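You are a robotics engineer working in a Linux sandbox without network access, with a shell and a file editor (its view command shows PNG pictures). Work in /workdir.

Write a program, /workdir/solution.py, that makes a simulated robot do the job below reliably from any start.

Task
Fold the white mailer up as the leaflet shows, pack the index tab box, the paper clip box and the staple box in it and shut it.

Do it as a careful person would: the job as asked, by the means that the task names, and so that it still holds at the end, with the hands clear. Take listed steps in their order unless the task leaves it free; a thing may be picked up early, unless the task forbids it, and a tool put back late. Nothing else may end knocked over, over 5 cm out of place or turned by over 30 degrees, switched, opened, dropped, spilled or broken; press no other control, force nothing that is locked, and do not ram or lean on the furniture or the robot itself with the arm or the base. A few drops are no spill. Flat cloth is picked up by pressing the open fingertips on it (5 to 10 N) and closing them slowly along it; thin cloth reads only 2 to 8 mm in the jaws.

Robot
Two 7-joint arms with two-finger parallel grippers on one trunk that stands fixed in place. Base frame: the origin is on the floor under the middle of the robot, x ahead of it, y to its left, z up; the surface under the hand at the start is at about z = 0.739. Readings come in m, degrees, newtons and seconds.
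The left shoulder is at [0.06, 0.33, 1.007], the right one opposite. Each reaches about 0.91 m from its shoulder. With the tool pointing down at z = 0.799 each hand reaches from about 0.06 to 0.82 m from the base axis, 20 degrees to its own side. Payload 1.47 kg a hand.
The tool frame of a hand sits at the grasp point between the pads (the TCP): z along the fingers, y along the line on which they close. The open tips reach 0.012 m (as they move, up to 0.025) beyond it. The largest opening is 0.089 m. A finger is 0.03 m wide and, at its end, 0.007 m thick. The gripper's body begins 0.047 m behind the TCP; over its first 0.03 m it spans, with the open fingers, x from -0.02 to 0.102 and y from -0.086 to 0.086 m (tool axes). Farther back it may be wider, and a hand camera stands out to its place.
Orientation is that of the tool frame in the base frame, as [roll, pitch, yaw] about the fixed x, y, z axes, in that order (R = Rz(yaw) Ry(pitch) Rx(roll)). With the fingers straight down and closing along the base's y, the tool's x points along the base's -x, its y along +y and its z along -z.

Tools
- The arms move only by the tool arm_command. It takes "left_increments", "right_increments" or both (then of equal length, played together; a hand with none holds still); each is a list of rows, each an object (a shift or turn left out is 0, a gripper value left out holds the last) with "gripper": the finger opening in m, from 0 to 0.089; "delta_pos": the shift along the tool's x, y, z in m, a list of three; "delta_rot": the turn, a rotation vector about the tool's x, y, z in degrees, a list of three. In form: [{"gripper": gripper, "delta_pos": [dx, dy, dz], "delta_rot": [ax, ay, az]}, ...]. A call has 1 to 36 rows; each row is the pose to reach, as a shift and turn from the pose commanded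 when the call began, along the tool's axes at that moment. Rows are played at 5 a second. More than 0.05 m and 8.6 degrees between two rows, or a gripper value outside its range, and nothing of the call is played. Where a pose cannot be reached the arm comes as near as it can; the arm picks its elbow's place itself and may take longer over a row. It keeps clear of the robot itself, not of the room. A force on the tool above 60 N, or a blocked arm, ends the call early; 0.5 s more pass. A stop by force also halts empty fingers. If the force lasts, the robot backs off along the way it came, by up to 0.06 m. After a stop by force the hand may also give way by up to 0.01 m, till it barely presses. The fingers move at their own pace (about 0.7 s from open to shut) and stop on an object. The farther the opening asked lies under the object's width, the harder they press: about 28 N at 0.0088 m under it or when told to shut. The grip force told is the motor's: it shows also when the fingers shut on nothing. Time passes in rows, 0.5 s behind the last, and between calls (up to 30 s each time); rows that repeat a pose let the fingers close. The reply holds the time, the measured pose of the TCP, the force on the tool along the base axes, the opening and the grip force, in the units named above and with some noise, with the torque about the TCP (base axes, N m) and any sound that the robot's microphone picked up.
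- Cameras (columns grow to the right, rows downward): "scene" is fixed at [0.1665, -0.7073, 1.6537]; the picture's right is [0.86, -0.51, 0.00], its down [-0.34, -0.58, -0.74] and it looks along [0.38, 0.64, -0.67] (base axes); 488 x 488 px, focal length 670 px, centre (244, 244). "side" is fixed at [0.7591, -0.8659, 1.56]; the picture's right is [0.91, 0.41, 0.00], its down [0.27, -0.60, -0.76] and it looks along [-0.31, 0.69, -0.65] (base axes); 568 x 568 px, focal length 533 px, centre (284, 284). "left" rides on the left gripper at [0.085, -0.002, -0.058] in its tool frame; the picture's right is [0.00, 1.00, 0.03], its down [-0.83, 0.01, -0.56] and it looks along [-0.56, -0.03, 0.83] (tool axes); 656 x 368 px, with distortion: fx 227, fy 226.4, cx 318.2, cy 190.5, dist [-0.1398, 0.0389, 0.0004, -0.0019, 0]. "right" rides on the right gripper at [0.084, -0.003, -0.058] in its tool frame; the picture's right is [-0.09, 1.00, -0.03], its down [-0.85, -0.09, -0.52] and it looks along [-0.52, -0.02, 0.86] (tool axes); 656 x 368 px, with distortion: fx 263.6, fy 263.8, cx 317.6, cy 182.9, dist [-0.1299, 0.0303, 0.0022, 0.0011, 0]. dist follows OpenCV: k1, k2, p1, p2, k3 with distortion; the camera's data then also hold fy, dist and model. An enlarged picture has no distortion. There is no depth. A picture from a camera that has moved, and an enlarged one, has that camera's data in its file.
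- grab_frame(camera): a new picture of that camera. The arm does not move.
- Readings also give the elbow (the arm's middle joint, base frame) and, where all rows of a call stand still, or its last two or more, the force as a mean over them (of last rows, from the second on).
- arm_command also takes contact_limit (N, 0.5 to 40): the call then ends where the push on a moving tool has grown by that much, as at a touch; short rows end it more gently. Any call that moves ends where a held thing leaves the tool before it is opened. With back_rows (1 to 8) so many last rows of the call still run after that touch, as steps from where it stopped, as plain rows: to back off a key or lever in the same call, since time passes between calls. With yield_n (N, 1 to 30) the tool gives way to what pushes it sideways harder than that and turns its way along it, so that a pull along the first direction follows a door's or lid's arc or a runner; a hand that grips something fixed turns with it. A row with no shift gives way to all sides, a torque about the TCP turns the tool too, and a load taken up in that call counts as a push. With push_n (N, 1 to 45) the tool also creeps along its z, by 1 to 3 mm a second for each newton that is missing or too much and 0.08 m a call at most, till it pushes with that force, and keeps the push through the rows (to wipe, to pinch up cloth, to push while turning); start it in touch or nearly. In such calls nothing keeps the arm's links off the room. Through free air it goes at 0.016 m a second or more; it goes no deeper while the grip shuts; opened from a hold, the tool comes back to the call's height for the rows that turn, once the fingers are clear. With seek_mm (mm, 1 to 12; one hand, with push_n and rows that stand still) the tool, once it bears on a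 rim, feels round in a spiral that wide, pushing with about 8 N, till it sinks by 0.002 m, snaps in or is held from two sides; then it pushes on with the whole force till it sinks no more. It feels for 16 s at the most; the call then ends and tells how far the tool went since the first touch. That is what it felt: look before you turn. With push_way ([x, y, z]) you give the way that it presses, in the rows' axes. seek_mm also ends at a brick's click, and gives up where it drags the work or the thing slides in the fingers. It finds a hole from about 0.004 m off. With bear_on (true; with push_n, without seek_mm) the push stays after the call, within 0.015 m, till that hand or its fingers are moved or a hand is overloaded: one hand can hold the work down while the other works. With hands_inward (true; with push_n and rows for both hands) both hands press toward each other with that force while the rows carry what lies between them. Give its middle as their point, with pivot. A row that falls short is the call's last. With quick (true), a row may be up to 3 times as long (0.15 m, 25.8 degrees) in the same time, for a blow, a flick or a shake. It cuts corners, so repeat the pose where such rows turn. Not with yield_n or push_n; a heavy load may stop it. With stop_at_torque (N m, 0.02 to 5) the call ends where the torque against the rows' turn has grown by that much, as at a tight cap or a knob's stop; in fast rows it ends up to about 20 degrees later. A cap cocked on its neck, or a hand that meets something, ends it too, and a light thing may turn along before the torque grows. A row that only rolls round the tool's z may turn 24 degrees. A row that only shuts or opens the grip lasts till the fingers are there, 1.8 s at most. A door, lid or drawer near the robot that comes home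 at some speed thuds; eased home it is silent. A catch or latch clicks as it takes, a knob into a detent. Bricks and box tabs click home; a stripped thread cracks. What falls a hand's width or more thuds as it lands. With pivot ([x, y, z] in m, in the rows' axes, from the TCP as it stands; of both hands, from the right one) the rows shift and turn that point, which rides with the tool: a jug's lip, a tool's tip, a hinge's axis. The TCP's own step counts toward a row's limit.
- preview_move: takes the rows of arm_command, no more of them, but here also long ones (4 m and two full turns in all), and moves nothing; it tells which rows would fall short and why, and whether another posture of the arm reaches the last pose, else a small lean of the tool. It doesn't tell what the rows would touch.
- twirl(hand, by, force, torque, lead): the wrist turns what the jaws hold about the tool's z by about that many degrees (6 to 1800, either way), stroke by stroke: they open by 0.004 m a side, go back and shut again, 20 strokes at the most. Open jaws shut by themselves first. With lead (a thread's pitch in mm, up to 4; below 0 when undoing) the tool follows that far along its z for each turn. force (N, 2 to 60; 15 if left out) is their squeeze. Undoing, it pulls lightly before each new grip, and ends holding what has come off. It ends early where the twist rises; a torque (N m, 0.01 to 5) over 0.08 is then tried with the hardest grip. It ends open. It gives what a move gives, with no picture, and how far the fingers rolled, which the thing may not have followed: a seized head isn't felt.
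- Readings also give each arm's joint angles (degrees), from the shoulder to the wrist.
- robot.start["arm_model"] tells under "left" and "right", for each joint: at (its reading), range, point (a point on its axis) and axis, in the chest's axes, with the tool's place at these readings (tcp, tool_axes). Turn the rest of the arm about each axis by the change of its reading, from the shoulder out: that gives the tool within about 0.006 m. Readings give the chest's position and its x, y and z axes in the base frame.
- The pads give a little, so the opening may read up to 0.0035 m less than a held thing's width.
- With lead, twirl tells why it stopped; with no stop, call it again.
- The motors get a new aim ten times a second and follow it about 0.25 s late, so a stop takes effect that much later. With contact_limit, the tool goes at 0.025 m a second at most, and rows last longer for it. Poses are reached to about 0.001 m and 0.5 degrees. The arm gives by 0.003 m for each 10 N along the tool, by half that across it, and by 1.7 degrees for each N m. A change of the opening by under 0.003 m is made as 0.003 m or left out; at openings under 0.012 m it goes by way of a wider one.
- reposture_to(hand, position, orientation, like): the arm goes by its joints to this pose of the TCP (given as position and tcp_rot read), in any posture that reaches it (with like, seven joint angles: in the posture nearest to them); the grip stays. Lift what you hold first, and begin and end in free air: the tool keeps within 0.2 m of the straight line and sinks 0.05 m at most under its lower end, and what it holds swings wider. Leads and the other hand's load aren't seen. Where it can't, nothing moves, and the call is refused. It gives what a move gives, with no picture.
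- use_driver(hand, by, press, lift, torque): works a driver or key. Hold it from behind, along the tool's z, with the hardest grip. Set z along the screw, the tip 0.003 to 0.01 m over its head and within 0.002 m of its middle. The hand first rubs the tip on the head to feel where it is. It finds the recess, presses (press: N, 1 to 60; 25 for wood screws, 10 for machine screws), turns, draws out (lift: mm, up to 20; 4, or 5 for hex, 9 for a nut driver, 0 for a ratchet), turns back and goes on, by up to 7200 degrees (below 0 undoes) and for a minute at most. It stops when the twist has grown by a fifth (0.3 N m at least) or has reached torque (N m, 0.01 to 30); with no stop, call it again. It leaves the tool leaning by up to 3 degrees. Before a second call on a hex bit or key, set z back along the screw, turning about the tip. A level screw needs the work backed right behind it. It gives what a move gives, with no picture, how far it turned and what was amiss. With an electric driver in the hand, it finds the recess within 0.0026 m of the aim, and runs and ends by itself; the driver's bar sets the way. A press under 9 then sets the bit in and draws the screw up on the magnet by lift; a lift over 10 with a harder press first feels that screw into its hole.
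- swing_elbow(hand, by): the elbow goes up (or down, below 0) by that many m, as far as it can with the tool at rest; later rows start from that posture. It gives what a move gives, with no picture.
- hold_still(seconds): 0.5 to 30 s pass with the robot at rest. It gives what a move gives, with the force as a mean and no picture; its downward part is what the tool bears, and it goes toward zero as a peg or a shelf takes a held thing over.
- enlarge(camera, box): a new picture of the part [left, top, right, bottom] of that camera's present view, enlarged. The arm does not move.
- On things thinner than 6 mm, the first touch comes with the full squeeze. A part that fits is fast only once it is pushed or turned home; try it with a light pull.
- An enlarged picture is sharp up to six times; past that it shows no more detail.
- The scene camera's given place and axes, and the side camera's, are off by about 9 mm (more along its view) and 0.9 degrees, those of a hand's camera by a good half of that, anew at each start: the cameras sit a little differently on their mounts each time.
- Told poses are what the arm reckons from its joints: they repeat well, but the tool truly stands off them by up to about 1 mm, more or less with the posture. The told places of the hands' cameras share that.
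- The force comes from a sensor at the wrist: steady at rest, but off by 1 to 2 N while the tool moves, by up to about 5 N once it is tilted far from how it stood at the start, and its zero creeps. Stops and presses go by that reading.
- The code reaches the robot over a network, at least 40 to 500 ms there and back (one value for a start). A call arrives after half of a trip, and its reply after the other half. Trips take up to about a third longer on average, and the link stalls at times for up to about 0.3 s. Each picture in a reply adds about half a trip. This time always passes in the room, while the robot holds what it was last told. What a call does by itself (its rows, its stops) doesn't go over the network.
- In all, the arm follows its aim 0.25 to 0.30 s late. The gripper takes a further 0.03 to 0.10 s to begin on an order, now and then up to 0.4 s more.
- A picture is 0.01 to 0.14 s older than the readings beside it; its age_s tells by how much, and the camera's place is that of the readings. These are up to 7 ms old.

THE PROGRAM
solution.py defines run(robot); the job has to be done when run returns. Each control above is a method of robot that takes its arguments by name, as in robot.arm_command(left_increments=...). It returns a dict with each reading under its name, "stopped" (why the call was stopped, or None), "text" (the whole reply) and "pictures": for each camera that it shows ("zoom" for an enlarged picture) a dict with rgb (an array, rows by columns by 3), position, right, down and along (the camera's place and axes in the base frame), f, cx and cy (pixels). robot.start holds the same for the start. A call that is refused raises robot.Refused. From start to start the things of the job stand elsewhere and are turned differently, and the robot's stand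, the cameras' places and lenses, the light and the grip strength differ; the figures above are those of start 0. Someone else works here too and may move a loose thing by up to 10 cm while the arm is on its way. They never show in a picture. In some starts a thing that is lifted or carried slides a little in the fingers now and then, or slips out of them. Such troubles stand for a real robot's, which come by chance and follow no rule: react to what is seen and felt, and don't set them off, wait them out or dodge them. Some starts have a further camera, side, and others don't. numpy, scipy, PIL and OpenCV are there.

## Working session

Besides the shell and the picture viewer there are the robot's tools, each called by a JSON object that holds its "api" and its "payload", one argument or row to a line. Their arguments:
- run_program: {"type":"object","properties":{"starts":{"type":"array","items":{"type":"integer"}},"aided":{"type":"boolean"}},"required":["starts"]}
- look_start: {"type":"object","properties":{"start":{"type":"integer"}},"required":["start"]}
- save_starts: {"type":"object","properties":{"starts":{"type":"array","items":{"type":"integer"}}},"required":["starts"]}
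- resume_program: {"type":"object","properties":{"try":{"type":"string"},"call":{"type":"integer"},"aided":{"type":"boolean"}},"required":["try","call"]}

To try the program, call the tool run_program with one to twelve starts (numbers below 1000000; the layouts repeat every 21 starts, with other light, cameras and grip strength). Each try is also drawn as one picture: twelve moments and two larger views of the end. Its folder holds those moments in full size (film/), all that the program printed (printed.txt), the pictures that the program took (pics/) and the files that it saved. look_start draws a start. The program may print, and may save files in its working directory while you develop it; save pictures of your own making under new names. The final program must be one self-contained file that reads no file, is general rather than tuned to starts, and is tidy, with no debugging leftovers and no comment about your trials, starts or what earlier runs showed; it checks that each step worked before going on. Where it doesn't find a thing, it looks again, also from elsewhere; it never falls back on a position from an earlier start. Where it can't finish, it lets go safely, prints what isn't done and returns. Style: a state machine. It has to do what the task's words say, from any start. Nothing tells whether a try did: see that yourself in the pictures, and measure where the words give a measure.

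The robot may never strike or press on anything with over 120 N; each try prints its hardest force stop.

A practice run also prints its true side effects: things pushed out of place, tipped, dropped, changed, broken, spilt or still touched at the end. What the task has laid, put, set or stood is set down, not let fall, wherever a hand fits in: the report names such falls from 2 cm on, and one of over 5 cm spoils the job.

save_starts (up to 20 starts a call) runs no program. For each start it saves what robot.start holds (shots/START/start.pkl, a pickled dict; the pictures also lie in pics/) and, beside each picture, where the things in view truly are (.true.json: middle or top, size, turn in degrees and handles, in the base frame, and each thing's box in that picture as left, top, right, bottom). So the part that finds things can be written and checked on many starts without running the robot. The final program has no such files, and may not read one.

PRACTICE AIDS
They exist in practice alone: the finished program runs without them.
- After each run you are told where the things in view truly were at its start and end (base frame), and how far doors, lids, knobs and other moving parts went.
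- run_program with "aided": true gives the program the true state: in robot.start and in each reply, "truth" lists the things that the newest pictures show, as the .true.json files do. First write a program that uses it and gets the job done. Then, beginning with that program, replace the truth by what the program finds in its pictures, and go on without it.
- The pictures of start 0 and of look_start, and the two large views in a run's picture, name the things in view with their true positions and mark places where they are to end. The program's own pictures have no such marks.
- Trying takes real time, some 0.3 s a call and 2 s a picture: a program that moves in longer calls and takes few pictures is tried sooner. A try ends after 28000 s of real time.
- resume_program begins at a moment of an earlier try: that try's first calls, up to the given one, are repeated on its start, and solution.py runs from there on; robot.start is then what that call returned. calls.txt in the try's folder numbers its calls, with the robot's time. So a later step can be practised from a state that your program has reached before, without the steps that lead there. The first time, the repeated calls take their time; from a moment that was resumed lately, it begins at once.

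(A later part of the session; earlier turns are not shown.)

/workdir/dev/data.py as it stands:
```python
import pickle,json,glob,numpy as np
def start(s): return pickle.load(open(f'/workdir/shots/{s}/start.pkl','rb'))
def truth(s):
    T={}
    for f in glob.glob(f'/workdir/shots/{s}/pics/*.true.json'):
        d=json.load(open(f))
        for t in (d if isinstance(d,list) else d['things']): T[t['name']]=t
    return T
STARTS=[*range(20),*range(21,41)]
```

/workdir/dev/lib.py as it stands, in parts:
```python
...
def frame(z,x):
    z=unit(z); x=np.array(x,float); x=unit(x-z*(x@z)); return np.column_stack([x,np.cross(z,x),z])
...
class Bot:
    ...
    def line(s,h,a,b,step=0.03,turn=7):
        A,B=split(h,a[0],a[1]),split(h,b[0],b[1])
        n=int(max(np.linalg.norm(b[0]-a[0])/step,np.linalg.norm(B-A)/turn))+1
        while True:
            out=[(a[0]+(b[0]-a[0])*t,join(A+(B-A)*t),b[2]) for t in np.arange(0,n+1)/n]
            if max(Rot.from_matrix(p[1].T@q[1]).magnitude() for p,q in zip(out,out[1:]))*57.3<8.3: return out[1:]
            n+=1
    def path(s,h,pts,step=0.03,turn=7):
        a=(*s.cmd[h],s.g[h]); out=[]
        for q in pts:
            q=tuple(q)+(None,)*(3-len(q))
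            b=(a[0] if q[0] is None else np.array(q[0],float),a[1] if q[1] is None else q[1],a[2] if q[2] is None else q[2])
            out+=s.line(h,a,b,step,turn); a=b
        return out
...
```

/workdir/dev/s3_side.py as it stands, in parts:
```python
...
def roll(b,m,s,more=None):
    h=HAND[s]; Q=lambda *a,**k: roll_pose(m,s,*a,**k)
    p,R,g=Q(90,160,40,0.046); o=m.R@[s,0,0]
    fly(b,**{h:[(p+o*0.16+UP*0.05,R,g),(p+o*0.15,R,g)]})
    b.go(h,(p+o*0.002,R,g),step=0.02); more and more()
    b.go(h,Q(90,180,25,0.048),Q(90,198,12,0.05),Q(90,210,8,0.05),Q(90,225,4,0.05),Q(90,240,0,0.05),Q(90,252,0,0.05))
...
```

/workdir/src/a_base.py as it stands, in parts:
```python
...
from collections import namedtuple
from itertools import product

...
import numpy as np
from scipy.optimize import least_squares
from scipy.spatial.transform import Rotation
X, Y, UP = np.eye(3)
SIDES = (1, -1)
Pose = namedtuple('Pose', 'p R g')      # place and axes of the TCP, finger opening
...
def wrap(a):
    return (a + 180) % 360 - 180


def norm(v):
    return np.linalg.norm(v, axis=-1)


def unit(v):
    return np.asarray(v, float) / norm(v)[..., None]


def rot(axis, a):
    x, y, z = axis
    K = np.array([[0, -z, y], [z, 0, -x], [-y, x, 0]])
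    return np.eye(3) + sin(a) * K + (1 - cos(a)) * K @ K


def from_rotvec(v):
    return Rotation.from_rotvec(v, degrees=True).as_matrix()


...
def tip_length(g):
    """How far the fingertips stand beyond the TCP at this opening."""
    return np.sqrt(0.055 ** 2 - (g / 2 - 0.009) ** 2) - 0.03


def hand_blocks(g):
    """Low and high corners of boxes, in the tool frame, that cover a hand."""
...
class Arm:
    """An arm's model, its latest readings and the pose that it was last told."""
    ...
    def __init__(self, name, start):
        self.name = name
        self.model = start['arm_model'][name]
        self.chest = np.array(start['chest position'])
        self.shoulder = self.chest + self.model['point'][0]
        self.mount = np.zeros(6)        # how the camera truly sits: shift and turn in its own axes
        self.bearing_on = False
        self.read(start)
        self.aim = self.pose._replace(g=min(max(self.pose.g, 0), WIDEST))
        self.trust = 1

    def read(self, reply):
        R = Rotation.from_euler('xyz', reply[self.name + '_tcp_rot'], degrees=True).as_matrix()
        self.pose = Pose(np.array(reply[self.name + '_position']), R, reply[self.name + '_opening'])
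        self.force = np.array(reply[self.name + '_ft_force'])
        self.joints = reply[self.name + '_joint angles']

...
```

View /tmp/m.png

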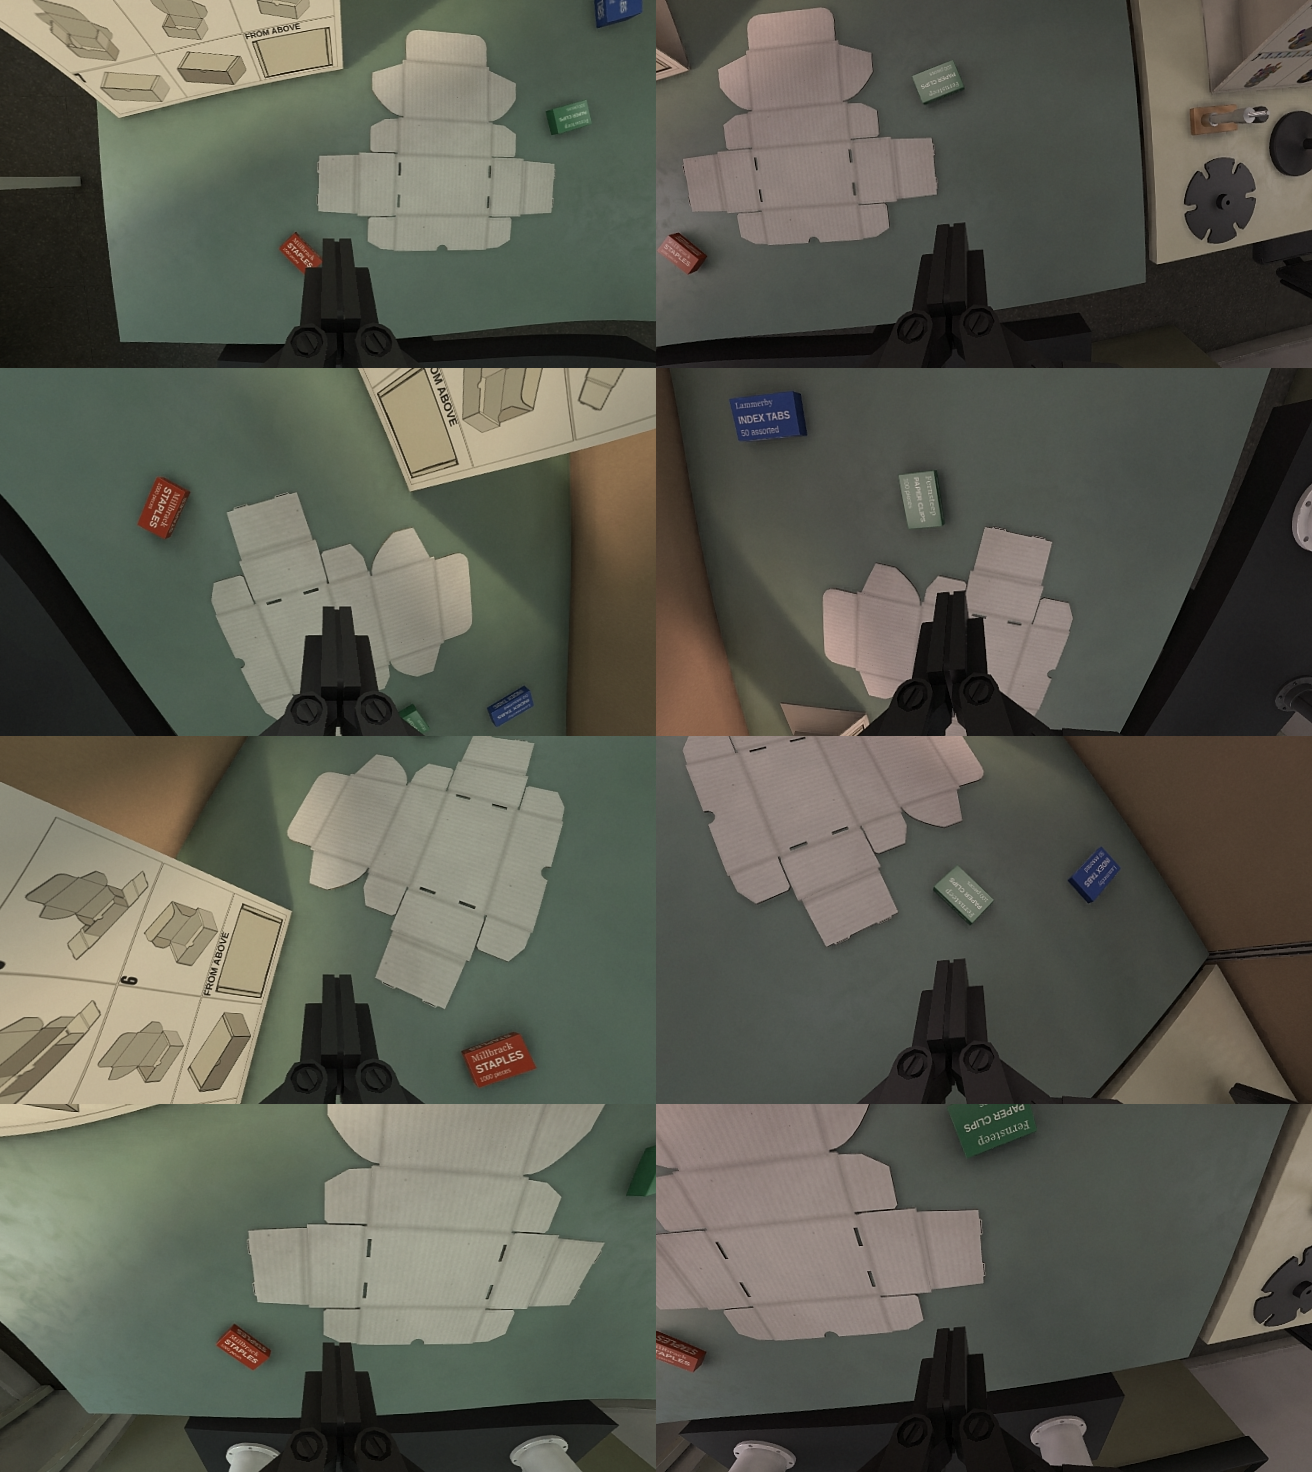

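```bash
cd /workdir && ls runs/0{34,49,50,51,55,56}_start16/pics | tr '\n' ' ' && python3 - <<'E'
import glob,cv2,numpy as np
F=[f for r in('034','049','051','055','056') for f in sorted(glob.glob(f'runs/{r}_start16/pics/*.png')) if 'left' in f or 'right' in f]
print(F)
F=F[::2][:8]
ims=[cv2.imread(f) for f in F]
while len(ims)%2: ims.append(ims[0]*0)
cv2.imwrite('/tmp/m.png',np.vstack([np.hstack(ims[i:i+2]) for i in range(0,len(ims),2)]))
E
```

```text
runs/034_start16/pics: 048_zoom.json 048_zoom.png 049_scene.json 049_scene.png 073_side.json 073_side.png 074_zoom.json 074_zoom.png 075_left.json 075_left.png 089_scene.json 089_scene.png 090_zoom.json 090_zoom.png 094_zoom.json 094_zoom.png 097_zoom.json 097_zoom.png 099_zoom.json 099_zoom.png 101_left.json 101_left.png 103_left.json 103_left.png 105_zoom.json 105_zoom.png 106_left.json 106_left.png  runs/049_start16/pics: 159_scene.json 159_scene.png 160_scene.json 160_scene.png 166_right.json 166_right.png 172_right.json 172_right.png 174_right.json 174_right.png 187_zoom.json 187_zoom.png 192_zoom.json 192_zoom.png 206_right.json 206_right.png 207_zoom.json 207_zoom.png  runs/050_start16/pics: 207_scene.json 207_scene.png 213_scene.json 213_scene.png 216_scene.json 216_scene.png 217_zoom.json 217_zoom.png 219_zoom.json 219_zoom.png 221_zoom.json 221_zoom.png 223_left.json 223_left.png 226_zoom.json 226_zoom.png 228_right.json 228_right.png 231_zoom.json 231_zoom.png 233_right.json 233_right.png  runs/051_start16/pics: 223_scene.json 223_scene.png 226_right.json 226_right.png 232_side.json 232_side.png 233_zoom.json 233_zoom.png 235_zoom.json 235_zoom.png 237_right.json 237_right.png 239_zoom.json 239_zoom.png 241_zoom.json 241_zoom.png 244_zoom.json 244_zoom.png 246_zoom.json 246_zoom.png 248_zoom.json 248_zoom.png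 252_zoom.json 252_zoom.png 254_zoom.json 254_zoom.png 257_zoom.json 257_zoom.png  runs/055_start16/pics: 231_scene.json 231_scene.png 235_left.json 235_left.png 237_side.json 237_side.png 238_zoom.json 238_zoom.png 243_right.json 243_right.png 247_zoom.json 247_zoom.png 250_right.json 250_right.png 251_zoom.json 251_zoom.png 253_right.json 253_right.png 255_right.json 255_right.png 259_right.json 259_right.png 263_right.json 263_right.png 266_zoom.json 266_zoom.png 269_zoom.json 269_zoom.png  runs/056_start16/pics: 248_scene.json 248_scene.png 250_right.json 250_right.png 251_side.json 251_side.png 252_zoom.json 252_zoom.png 254_right.json 254_right.png 256_right.json 256_right.png 259_right.json 259_right.png 263_right.json 263_right.png 267_zoom.json 267_zoom.png 269_zoom.json 269_zoom.png ['runs/034_start16/pics/075_left.png', 'runs/034_start16/pics/101_left.png', 'runs/034_start16/pics/103_left.png', 'runs/034_start16/pics/106_left.png', 'runs/049_start16/pics/166_right.png', 'runs/049_start16/pics/172_right.png', 'runs/049_start16/pics/174_right.png', 'runs/049_start16/pics/206_right.png', 'runs/051_start16/pics/226_right.png', 'runs/051_start16/pics/237_right.png', 'runs/055_start16/pics/235_left.png', 'runs/055_start16/pics/243_right.png', 'runs/055_start16/pics/250_right.png', 'runs/055_start16/pics/253_right.png', 'runs/055_start16/pics/255_right.png', 'runs/055_start16/pics/259_right.png', 'runs/055_start16/pics/263_right.png', 'runs/056_start16/pics/250_right.png', 'runs/056_start16/pics/254_right.png', 'runs/056_start16/pics/256_right.png', 'runs/056_start16/pics/259_right.png', 'runs/056_start16/pics/263_right.png']
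```

View /tmp/m.png

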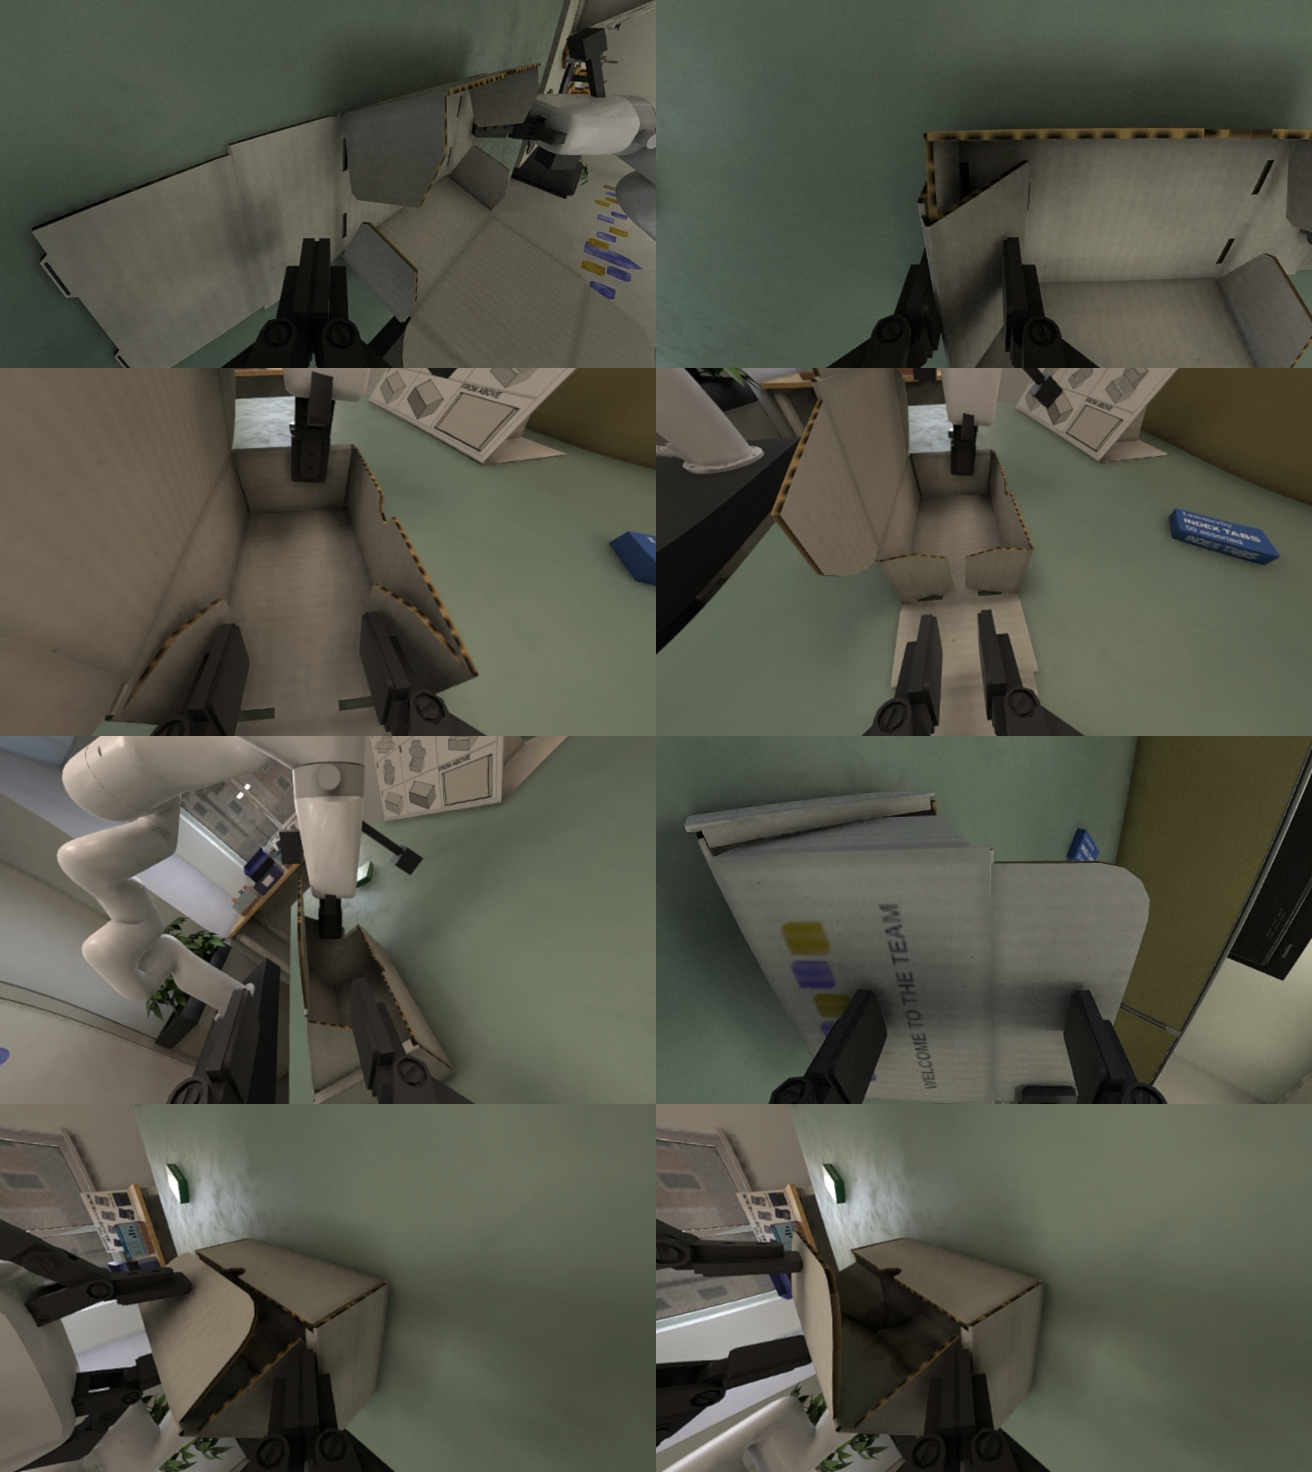

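```bash
cd /workdir && cat > src/c_model.py <<'E'


# ---------------------------------------------------------------- the things

BOARD = 0.003
BOX_SIZES = {'index tab box': (0.090, 0.050, 0.016), 'paper clip box': (0.070, 0.046, 0.017),
             'staple box': (0.066, 0.038, 0.016)}


def along_edges(corners, spacing=0.004):
    """Points along a line through the corners, and the line's direction at each."""
    points, ways = [], []
    for a, b in zip(corners, corners[1:]):
        count = max(1, int(norm(b - a) / spacing))
        points += [a + (b - a) * (i + 0.5) / count for i in range(count)]
        ways += [unit(b - a)] * count
    return np.array(points), np.array(ways)


class Panel:
    """A panel of the flat blank. Its corners, in mm, begin with the two ends of its hinge."""

    def __init__(self, parent, corners):
        corners = np.c_[corners, np.zeros(len(corners))] / 1000
        if np.cross(corners[1] - corners[0], corners[2] - corners[1])[2] < 0:
            corners = np.roll(corners[::-1], 2, axis=0)
        self.parent, self.corners = parent, corners
        self.hull = ConvexHull(corners[:, :2]).equations
        self.crease = along_edges(corners[:2])
        self.cut = along_edges(np.roll(corners, -1, axis=0))

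    def covers(self, points, margin=0):
        return (points[:, :2] @ self.hull[:, :2].T + self.hull[:, 2]).max(axis=1) < margin


def lay_out_blank():
    def across(parent, *half):
        other = [(-x, y) for x, y in half]
        return Panel(parent, other[:1] + list(half) + other[:0:-1])

    panels = {'base': across(None, (93, -54), (93, 54)),
              'front': across('base', (90.5, -54), (90.5, -119), (10, -119), (8.7, -113.3), (3, -109)),
              'back': across('base', (90.5, 54), (90.5, 119.5)),
              'lid': across('back', (82.5, 119.5), (82.5, 223.3)),
              'tuck': across('lid', (77, 223.3), (77, 266), (73.5, 275), (68.5, 279.7), (60, 283))}
    for side in SIDES:
        ear = np.array([(90.5, 118), (90.5, 56.5), (141, 56.5), (141, 101), (116, 116)])
        for name, parent, corners in (
                ('front ear', 'front', ear * (1, -1)),
                ('back ear', 'back', ear),
                ('outer', 'base', [(93, 55), (93, -55), (158.5, -55), (158.5, 55)]),
                ('rim', ('outer', side), [(158.5, 52), (158.5, -52), (165, -52), (165, 52)]),
                ('inner', ('rim', side), [(165, 51.5), (165, -51.5), (229, -49), (229, 49)]),
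                ('wing', 'lid', [(82.5, 217), (82.5, 121), (103, 127), (120, 138), (132, 152),
                                 (137, 165), (137, 197)])):
            panels[name, side] = Panel(parent, np.array(corners) * (side, 1))
    for name, panel in panels.items():
        for child in panels.values():
            if child.parent == name:
                free = ~child.covers(panel.cut[0], 0.0005)
                panel.cut = panel.cut[0][free], panel.cut[1][free]
    return panels


PANELS = lay_out_blank()


class Thing:
    """Something that stands on a level surface. Its state holds all that pictures can tell."""

    def __init__(self, x, y, z, yaw):
        self.state = dict(x=x, y=y, z=z, yaw=yaw)

    def __getitem__(self, key):
        return self.state[key]

    def altered(self, changes):
        other = copy(self)
        other.state = {**self.state, **changes}
        return other

    @property
    def origin(self):
        return np.array([self['x'], self['y'], self['z']])

    @property
    def axes(self):
        return rot(UP, self['yaw'])

    def to_base(self, points):
        return self.origin + np.asarray(points) @ self.axes.T

    def to_own(self, points):
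        return (points - self.origin) @ self.axes

    def pose(self, point, R, g=0, spot=(0, 0, 0)):
        """The pose that puts a spot, measured from between the fingertips, at one's own point."""
        R = self.axes @ R
        return Pose(self.to_base(point) - R @ (UP * tip_length(g) + spot), R, g)


class Mailer(Thing):
    """Its state also holds each panel's fold angle."""

    def __init__(self, x, y, z, yaw):
        super().__init__(x, y, z, yaw)
        self.state.update(dict.fromkeys(PANELS, 0))

    def frames(self):
        """For each panel, the turn and shift from the flat blank to the base frame."""
        frames = {None: (self.axes, self.origin + UP * BOARD / 2)}
        for name, panel in PANELS.items():
            R, t = frames[panel.parent]
            turn = rot(panel.crease[1][0], self[name])
            frames[name] = R @ turn, t + R @ (panel.corners[0] - turn @ panel.corners[0])
        return frames

    def edges(self):
        """Points in the middle of the board along all cuts and creases, with direction and normal."""
        frames, parts = self.frames(), []
        for name, panel in PANELS.items():
            R, t = frames[name]
            halfway = unit(R[:, 2] + frames[panel.parent][0][:, 2] * 1.001)
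            for (points, ways), normal in (panel.cut, R[:, 2]), (panel.crease, halfway):
                parts.append((points @ R.T + t, ways @ R.T, np.tile(normal, (len(points), 1))))
        return [np.concatenate(column) for column in zip(*parts)]

    def hides(self, points, eye):
        hidden = np.zeros(len(points), bool)
        frames = self.frames()
        for name, panel in PANELS.items():
            R, t = frames[name]
            a, b = (points - t) @ R, (eye - t) @ R
            hidden |= (a[:, 2] * b[2] < 0) & panel.covers(a + (b - a) * a[:, 2:] / (a[:, 2:] - b[2] + 1e-12))
        return hidden

    def sight(self, eye, only=PANELS):
        """Which edge points show, their direction, and the near and far side of the cut face."""
        points, ways, normals = self.edges()
        counts = [len(line[0]) for panel in PANELS.values() for line in (panel.cut, panel.crease)]
        is_cut = np.repeat([True, False] * len(PANELS), counts)
        wanted = np.repeat([name in only and shows for name in PANELS for shows in (True, self[name] > 40)], counts)
        face = normals * np.sign(np.sum((eye - points) * normals, axis=1))[:, None] * BOARD / 2
        open_cut = is_cut & (np.sum((eye - points) * np.cross(ways, normals), axis=1) > 0)
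        near, far = points + face, points + face * np.where(open_cut, -1, 1)[:, None]
        wanted[wanted] = ~self.hides(near[wanted], eye)
        return wanted, ways, near, far

    def outline(self):
        return self.edges()[0][:, :2]


class SmallBox(Thing):
    """Its x axis runs along its length."""

    def __init__(self, name, x, y, z, yaw):
        super().__init__(x, y, z, yaw)
        self.name = name
        self.state.update(scale=1, height=BOX_SIZES[name][2])

    @property
    def size(self):
        return np.r_[np.array(BOX_SIZES[self.name][:2]) * self['scale'], self['height']]

    def edges(self):
        """Points along the twelve edges, with direction and the normals of the two faces."""
        parts = []
        for (way, u, v, count), i, j in product(((X, Y, UP, 14), (Y, X, UP, 9), (UP, X, Y, 3)), SIDES, SIDES):
            points = np.outer((np.arange(count) + 0.5) / count - 0.5, way) + (i * u + j * v + UP) / 2
            parts.append([self.to_base(points * self.size)]
                         + [np.tile(self.axes @ w, (count, 1)) for w in (way, i * u, j * v)])
        return [np.concatenate(column) for column in zip(*parts)]

    def sight(self, eye):
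        points, ways, *normals = self.edges()
        first, second = (np.sum((eye - points) * normal, axis=1) > 0 for normal in normals)
        return first | second, ways, points, points

    def outline(self):
        return self.edges()[0][:, :2]
E
cat > src/d_vision.py <<'E'


# ---------------------------------------------------------------- seeing

class View:
    """A picture from a hand's camera, with the poses of both hands at that moment."""

    def __init__(self, picture, mount, hands):
        self.picture, self.mount, self.hands = picture, mount, hands
        rgb = picture['rgb'].astype(np.float32) + 6
        soft = np.log(cv2.GaussianBlur(rgb, (0, 0), 1.2))
        self.hue = soft[..., ::2] - soft[..., 1:2]         # red and blue against green
        level = cv2.GaussianBlur(rgb.mean(axis=2), (0, 0), 12) + 15
        self.tone = np.dstack([cv2.GaussianBlur(rgb[..., ::2], (0, 0), 0.6) / level[..., None],
                               1.5 * self.hue[..., 0]])

    def camera(self):
        R = np.column_stack([self.picture[axis] for axis in ('right', 'down', 'along')])
        return self.picture['position'] + R @ self.mount[:3], R @ from_rotvec(self.mount[3:])

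    def project(self, points):
        eye, R = self.camera()
        local = (points - eye) @ R
        x, y = np.moveaxis(local[..., :2] / np.maximum(local[..., 2:], 1e-3), -1, 0)
        k1, k2, p1, p2, k3 = self.picture.get('dist', np.zeros(5))
        r2 = np.minimum(x * x + y * y, 6)
        k = 1 + r2 * (k1 + r2 * (k2 + r2 * k3))
        x, y = x * k + 2 * p1 * x * y + p2 * (r2 + 2 * x * x), y * k + 2 * p2 * x * y + p1 * (r2 + 2 * y * y)
        return np.stack([self.picture['cx'] + self.picture['f'] * x,
                         self.picture['cy'] + self.picture.get('fy', self.picture['f']) * y], axis=-1) - 0.5

    def shows(self, points):
        """Which points lie in the picture and behind no hand."""
        pixels, eye = self.project(points), self.camera()[0]
        shown = ((pixels > 3) & (pixels < np.array(self.tone.shape[1::-1]) - 4)).all(axis=-1)
        for p, R, g in self.hands:
            start, ray = (eye - p) @ R, (points[shown] - eye) @ R + 1e-12
            clear = np.ones(len(ray), bool)
            for low, high in hand_blocks(g):
                a, b = (low - start) / ray, (high - start) / ray
                clear &= np.maximum(np.minimum(a, b).max(axis=1), 0) > np.minimum(np.maximum(a, b).min(axis=1), 1)
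            shown[shown] = clear
        return shown

    @staticmethod
    def sample(image, pixels):
        return cv2.remap(image, pixels.astype(np.float32), None, cv2.INTER_LINEAR, borderMode=cv2.BORDER_REPLICATE)

    def slope(self, pixels, across):
        return self.sample(self.tone, pixels + 0.9 * across) - self.sample(self.tone, pixels - 0.9 * across)


class Tracing:
    """A thing's visible edges, laid over a view."""

    def __init__(self, thing, view, behind=None, **options):
        eye = view.camera()[0]
        seen, ways, near, far = thing.sight(eye, **options)
        seen[seen] = view.shows(near[seen])
        if behind:
            seen[seen] = ~behind.hides(near[seen], eye)
        self.view, self.seen, self.count = view, seen, seen.sum()
        self.points = near[seen]
        self.pixels = view.project(self.points)
        self.across = unit((view.project(self.points + ways[seen] * 1e-4) - self.pixels)[:, ::-1] * (1, -1))
        width = np.sum((view.project(far[seen]) - self.pixels) * self.across, axis=1)
        self.across[width < 0] *= -1
        self.width = abs(width)[:, None]

    def strength(self, pixels):
        """How strongly each edge point shows at its row of pixels. A cut face is a dark band."""
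        across = self.across[:, None]
        near = self.view.slope(pixels, across)
        far = self.view.slope(pixels + across * self.width[..., None], across)
        band = np.maximum(-near[..., 1], 0) + np.maximum(far[..., 1], 0)
        return np.where(self.width > 1, band, norm(near))

    def profile(self, reach):
        offsets = np.arange(-reach, reach + 0.01, 0.25)
        return offsets, self.strength(self.pixels[:, None] + offsets[:, None] * self.across[:, None])


def trace(thing, views, **options):
    return [tracing for tracing in (Tracing(thing, view, **options) for view in views) if tracing.count]


def belief(strength):
    return strength ** 2 / (strength ** 2 + 0.09 ** 2)


def support(thing, views, reach=1, **options):
    """For each visible edge point, from 0 to 1, how clearly the pictures show it there."""
    return np.concatenate([[]] + [belief(tracing.profile(reach)[1].max(axis=1))
                                  for tracing in trace(thing, views, **options)])


def agreement(thing, views, **options):
    """The share of the visible edges that the pictures confirm; low if few are visible."""
    beliefs = support(thing, views, **options)
    return beliefs.sum() / max(len(beliefs), 20)


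def fit(thing, views, doubts, reaches=(6, 3, 1.5), mounts=(), **options):
    """Draw a thing's edges onto those in the pictures. doubts: how far off each figure may be."""
    unknowns = [(thing.state, key, doubt) for key, doubt in doubts.items()]
    unknowns += [(mount, i, 0.005 if i < 3 else 0.6) for mount in mounts for i in range(6)]
    moved = np.zeros(len(unknowns))
    for reach in reaches:
        tracings = trace(thing, views, **options)
        if not tracings:
            return

        def positions():
            points = thing.edges()[0]
            return np.concatenate([np.sum(t.view.project(points[t.seen]) * t.across, axis=1) for t in tracings])

        misses, weights = [], []
        for tracing in tracings:
            offsets, strength = tracing.profile(reach)
            best = np.argmax(strength * (1 - 0.3 * (offsets / max(reach, 4)) ** 2), axis=1)
            misses += list(offsets[best])
            weights += list(belief(strength.max(axis=1)) * (abs(offsets[best]) < reach))
        here, columns = positions(), []
        for holder, key, doubt in unknowns:
            holder[key] += doubt / 1000
            columns.append((positions() - here) * 1000)
            holder[key] -= doubt / 1000
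        J, step = np.transpose(columns), np.zeros(len(unknowns))
        for scale in np.linspace(reach, max(reach / 4, 0.5), 8):
            weighted = J.T * (np.array(weights) / (1 + ((misses - J @ step) / scale) ** 2) / (4 * scale) ** 2)
            step = np.linalg.solve(weighted @ J + np.eye(len(step)), weighted @ misses - moved)
        moved += step
        for (holder, key, doubt), by in zip(unknowns, step):
            holder[key] += doubt * by


def search(thing, views, shift, turn, step, **options):
    """The thing, moved to the likeliest of the places on a grid about it."""
    shifts = np.array([(x, y, 0) for x, y in product(np.arange(-shift, shift + 1e-6, step), repeat=2)])
    turns = np.linspace(-turn, turn, 2 * int(np.radians(turn) * 0.1 / step) + 1)
    scores = np.zeros((len(turns), len(shifts)))
    for tracing in trace(thing, views, **options):
        for score, angle in zip(scores, turns):
            points = thing.origin + (tracing.points - thing.origin) @ rot(UP, angle).T
            score += belief(tracing.strength(tracing.view.project(points[:, None] + shifts))).sum(axis=0)
    i, j = np.unravel_index(scores.argmax(), scores.shape)
    return thing.altered(dict(x=thing['x'] + shifts[j, 0], y=thing['y'] + shifts[j, 1], yaw=thing['yaw'] + turns[i]))


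class Plan:
    """A level grid over the desk on which pictures are laid out."""

    def __init__(self, z, step):
        self.step = step
        x, y = np.meshgrid(np.arange(0.1, 1.1, step), np.arange(-0.8, 0.8, step))
        self.points = np.dstack([x, y, np.full_like(x, z)])

    def place(self, cell):
        return self.points[0, 0] + np.r_[cell, 0] * self.step

    def cells(self, points):
        return np.round((points[..., :2] - self.points[0, 0, :2]) / self.step).astype(int)

    def lay_out(self, view, image):
        return view.sample(image, view.project(self.points)), view.shows(self.points)


def find_blank(views, z):
    """The flat blank, at the place and turn where its outline best parts bright from dark."""
    plan, slopes = Plan(z, 0.006), 0
    for view in views:
        red, shown = plan.lay_out(view, np.log(cv2.blur(view.picture['rgb'][..., 0] + np.float32(20), (3, 3))))
        slope = np.gradient(cv2.GaussianBlur(red, (0, 0), 1.2))[::-1]
        slopes = slopes + shown * np.array(slope) / (np.hypot(*slope) + 0.04)
    points, ways = (np.concatenate([panel.cut[i] for panel in PANELS.values()]) for i in (0, 1))
    found = []
    for yaw in range(0, 360, 3):
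        column, row = np.round(points @ rot(UP, yaw).T / plan.step).astype(int).T[:2] + 50
        score = 0
        for slope, inwards in zip(slopes, rot(UP, yaw + 90) @ ways.T):
            kernel = np.zeros((101, 101), np.float32)
            np.add.at(kernel, (row, column), inwards)
            score = score + cv2.filter2D(slope, -1, kernel, borderType=cv2.BORDER_CONSTANT)
        _, best, _, cell = cv2.minMaxLoc(score)
        found.append((best, *plan.place(cell), yaw))
    return Mailer(*max(found)[1:])
E
sed -i 's/^from itertools import product/from copy import copy\nfrom itertools import product/; s/^from scipy.optimize import least_squares/from scipy.spatial import ConvexHull/' src/a_base.py
cat > dev/build.sh <<'E'
#!/bin/bash
# dev/build.sh [extra files]: concatenate the sources into solution.py (and dev/sol.py for offline tests)
cd /workdir; cat src/[a-z]_*.py > dev/sol.py; cat dev/sol.py "$@" > solution.py; python3 -m py_compile solution.py
E
chmod +x dev/build.sh; dev/build.sh
cat > dev/vt.py <<'E'
import pickle,time,sys
sys.path.insert(0,'/workdir/dev')
from sol import *
from data import truth,start,STARTS
np.set_printoptions(precision=2,suppress=True,linewidth=170)
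def survey(s):
    M={1:np.zeros(6),-1:np.zeros(6)}
    return M,[View(p,M[side],[Pose(*h) for h in H]) for side,(p,H) in pickle.load(open(f'/workdir/runs/058_start{s}/views.pkl','rb'))]
def draw(view,things,k=1,**o):
    a=view.picture['rgb']; im=cv2.resize((255*np.clip(a/np.percentile(a,99.5),0,1)**0.8).astype(np.uint8),None,fx=k,fy=k,interpolation=cv2.INTER_CUBIC)
    for th in things:
        for t in trace(th,[view],**o):
            b=belief(t.profile(1)[1].max(1))
            for (u,v),w in zip((t.pixels+.5)*k-.5,b): cv2.circle(im,(int(u*8),int(v*8)),9,(0,255,0) if w>.5 else (255,0,0),-1,cv2.LINE_AA,3)
    return im
def sheet(ims,cols=2,f='/tmp/m.png'):
    ims=list(ims); cols=min(cols,len(ims))
    while len(ims)%cols: ims.append(ims[0]*0)
    cv2.imwrite(f,np.vstack([np.hstack(ims[i:i+cols]) for i in range(0,len(ims),cols)])[:,:,::-1])
E
cat > /tmp/t.py <<'E'
import sys; sys.path.insert(0,'/workdir/dev')
from vt import *
R=[]
for s in (8,11,12,19):
    M,V=survey(s); t0=time.time(); m=find_blank(V[:2],0.742); t1=time.time(); T=truth(s)['white mailer']
    e=lambda: np.r_[(m.origin-[*T['centre'][:2],T['foot_top_z'][0]])*1000,wrap(m['yaw']-T['yaw'])]
    print(s,e(),agreement(m,V))
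    fit(m,V,dict(x=.02,y=.02,z=.01,yaw=3),(12,8,5,3,1.5,1.5),M.values())
    print('  ',e(),agreement(m,V),[v*[1e3,1e3,1e3,1,1,1] for v in M.values()],t1-t0,time.time()-t1)
    print('  ',[v*0+1 for v in []],end='')
    for v in V:
        k=m.altered({}); fit(k,[v],dict(x=.01,y=.01,yaw=2)); print(np.r_[(k.origin-m.origin)[:2]*1000,k['yaw']-m['yaw']],end='')
    print()
sheet([draw(v,[m],2) for v in V[6:8]],1)
E
python3 /tmp/t.py
```

```text
8 [ 4. -1. -4.  2.] 0.5378129154849977
   [0.53 0.01 0.12 0.12] 0.9510861811533264 [array([-3.58,  1.1 ,  7.89, -0.17,  0.35, -0.06]), array([-1.04,  0.13,  2.06,  0.11,  0.45,  0.42])] 0.6236650943756104 0.40593791007995605
   [][0.06 0.12 0.05][ 0.09  0.18 -0.03][-0.36 -0.45 -0.18][-0.07  0.01  0.03][-0.78  0.01 -0.24][-0.01 -0.34  0.03][-0.05  0.06 -0.02][ 0.02 -0.04 -0.  ]
11 [ 4. -2.  5.  0.] 0.7036332908504016
   [ 1.04 -0.96  0.12 -0.61] 0.9038197314138469 [array([-0.25,  2.91,  2.52, -0.16, -0.24, -0.1 ]), array([ 1.31,  1.88,  0.47,  0.07, -0.27, -0.14])] 0.5885701179504395 0.37422800064086914
   [][-0.03 -0.29  0.02][ 0.12  0.3  -0.06][-0.    0.05 -0.01][ 0.15  1.35 -0.03][0.42 0.51 0.09][-0.81  0.18  0.02][-0.19 -0.22  0.04][ 0.46 -0.51 -0.14]
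12 [7. 1. 6. 0.] 0.6145913169472482
   [-0.43 -0.6   0.66  0.01] 0.9584930717568451 [array([-1.25,  2.57,  4.95, -0.05,  0.06, -0.03]), array([ 9.79,  2.87,  1.91, -0.29, -0.06,  0.11])] 0.6106607913970947 0.4154019355773926
   [][ 0.18 -0.21  0.  ][-0.03  0.18  0.02][-0.3  -0.44  0.02][-0.09  0.18 -0.05][0.   0.17 0.  ][ 0.1   0.16 -0.  ][ 0.13 -0.35 -0.09][0.11 0.41 0.02]
19 [ 2.  3. -7.  0.] 0.48550765174115984
   [ 0.76  0.39  0.23 -0.1 ] 0.9455186407498897 [array([ -4.95,   0.25, -11.41,   0.18,   0.01,  -0.91]), array([ 6.86,  3.92, -2.9 , -0.17, -0.05, -0.12])] 0.6184864044189453 0.4088871479034424
   [][-0.21 -0.55  0.  ][0.19 0.14 0.06][-0.39 -0.42  0.05][ 0.02  0.15 -0.02][-0.31 -1.06  0.01][ 0.3   0.03 -0.15][-0.27  0.31  0.05][0.17 0.62 0.09]
```

```bash
cd /workdir && cat > /tmp/t.py <<'E'
import sys; sys.path.insert(0,'/workdir/dev')
from vt import *
res=0.00033; xs=np.arange(-0.01,0.245,res); ys=np.arange(0.295,-0.13,-res); x,y=np.meshgrid(xs,ys); acc=0; W=0
for s in (8,11,12,19):
    M,V=survey(s); m=find_blank(V[:2],0.742)
    fit(m,V,dict(x=.02,y=.02,z=.01,yaw=3),(12,8,5,3,1.5,1.5),M.values())
    for v in V:
      k=m.altered({}); fit(k,[v],dict(x=.001,y=.001,yaw=.2))
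      for sg in(1,-1):
        P=k.to_base(np.dstack([sg*x,y,x*0+0.003])); px=v.project(P); im=v.sample(v.tone[...,0],px); d=P-v.camera()[0]
        ok=cv2.resize(v.shows(P[::8,::8]).astype(np.uint8),x.shape[::-1]); w=ok*(abs(d[...,2])/norm(d)**2)**4
        acc=acc+im*w; W=W+w
a=acc/W; a=np.clip((a-np.percentile(a,.2))/(np.percentile(a,99.8)-np.percentile(a,.2)),0,1); im=cv2.cvtColor((a*255).astype(np.uint8),cv2.COLOR_GRAY2BGR)
for p in PANELS.values():
    for L,c in((p.cut[0],(0,0,255)),(p.crease[0],(255,0,0))):
        for q in L: cv2.circle(im,(int((q[0]-xs[0])/res*8),int((ys[0]-q[1])/res*8)),10,c,-1,cv2.LINE_AA,3)
cv2.imwrite('/tmp/m.png',im)
E
python3 /tmp/t.py
```

```text
(no output)
```

View /tmp/m.png

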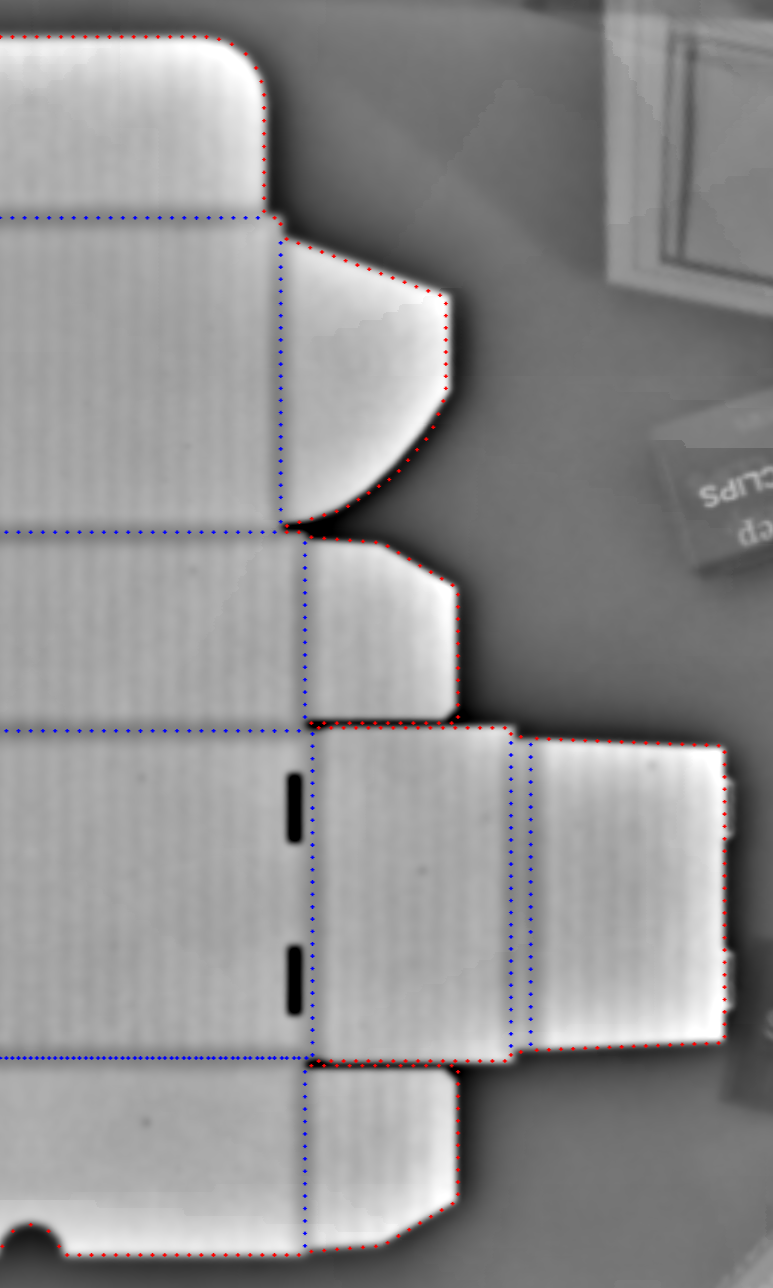

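```bash
cd /workdir && python3 - <<'E'
import re
s=open('src/c_model.py').read()
s=s.replace("""(103, 127), (120, 138), (132, 152),
                                 (137, 165), (137, 197)])""","""(103, 127.5), (119, 138.7), (130.7, 152.7),
                                 (138.3, 165.5), (138.3, 197)])""").replace("(229, -49), (229, 49)","(229.4, -49), (229.4, 49)")
open('src/c_model.py','w').write(s)
E
dev/build.sh; cat > /tmp/t.py <<'E'
import sys; sys.path.insert(0,'/workdir/dev')
from vt import *
rows={k:[] for k in BOX_SIZES}; D=[]; tiles={k:[] for k in BOX_SIZES}
def go(s,V):
    T=truth(s); t=T['white mailer']; m=Mailer(*t['centre'][:2],t['foot_top_z'][0],t['yaw'])
    for v in V:
        pl=Plan(m['z'],0.01); hue,sh=pl.lay_out(v,v.hue); P=pl.points.reshape(-1,3); on=m.hides(P,v.camera()[0]).reshape(sh.shape)
        near=sh&~on&(pl.points[...,0]>.3)&(pl.points[...,0]<.8)&(abs(pl.points[...,1])<.35)
        if near.sum()<50: continue
        d=np.median(hue[near],0); 
        if (on&sh).sum()>20: D.append(np.r_[d,np.median(hue[on&sh],0)-d])
        for k in BOX_SIZES:
            if k not in T: continue
            b=SmallBox(k,*T[k]['centre'][:2],m['z'],T[k]['yaw']); g=np.dstack([*np.meshgrid(np.linspace(-.35,.35,9),np.linspace(-.3,.3,7)),np.ones((7,9))]); Q=b.to_base(g*b.size)
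            if v.shows(Q).all():
                rows[k].append(np.median(v.sample(v.hue,v.project(Q)).reshape(-1,2),0)-d)
                g=np.dstack([*np.meshgrid(np.linspace(-.06,.06,72),np.linspace(.04,-.04,48)),np.ones((48,72))*.016]); tiles[k].append(v.sample(v.picture['rgb'],v.project(b.to_base(g))))
for s in (8,11,12,19): go(s,survey(s)[1])
for s in STARTS:
    S=start(s); H=[Arm(n,S).pose for n in('left','right')]; go(s,[View(S['pictures'][n],np.zeros(6),H) for n in('left','right')])
print('desk, card-desk\n',np.percentile(D,[0,10,50,90,100],axis=0).T)
for k in rows: print(k,len(rows[k]),'\n',np.percentile(rows[k],[0,5,15,50,85,95,100],axis=0).T)
sheet(sum(tiles.values(),[]),16)
E
python3 /tmp/t.py
```

```text
desk, card-desk
 [[-0.26 -0.16 -0.1  -0.02  0.01]
 [-0.3  -0.25 -0.16 -0.07  0.02]
 [ 0.07  0.1   0.12  0.15  0.17]
 [-0.03  0.02  0.05  0.08  0.14]]
index tab box 75 
 [[-0.4  -0.3  -0.23 -0.15 -0.05 -0.02  0.07]
 [ 0.27  0.32  0.37  0.46  0.53  0.57  0.66]]
paper clip box 70 
 [[-0.6  -0.49 -0.42 -0.3  -0.17 -0.06  0.01]
 [-0.44 -0.4  -0.31 -0.23 -0.16 -0.06 -0.03]]
staple box 74 
 [[ 0.39  0.44  0.6   0.72  0.89  0.93  1.03]
 [-0.25 -0.14 -0.11  0.03  0.17  0.26  0.34]]
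```

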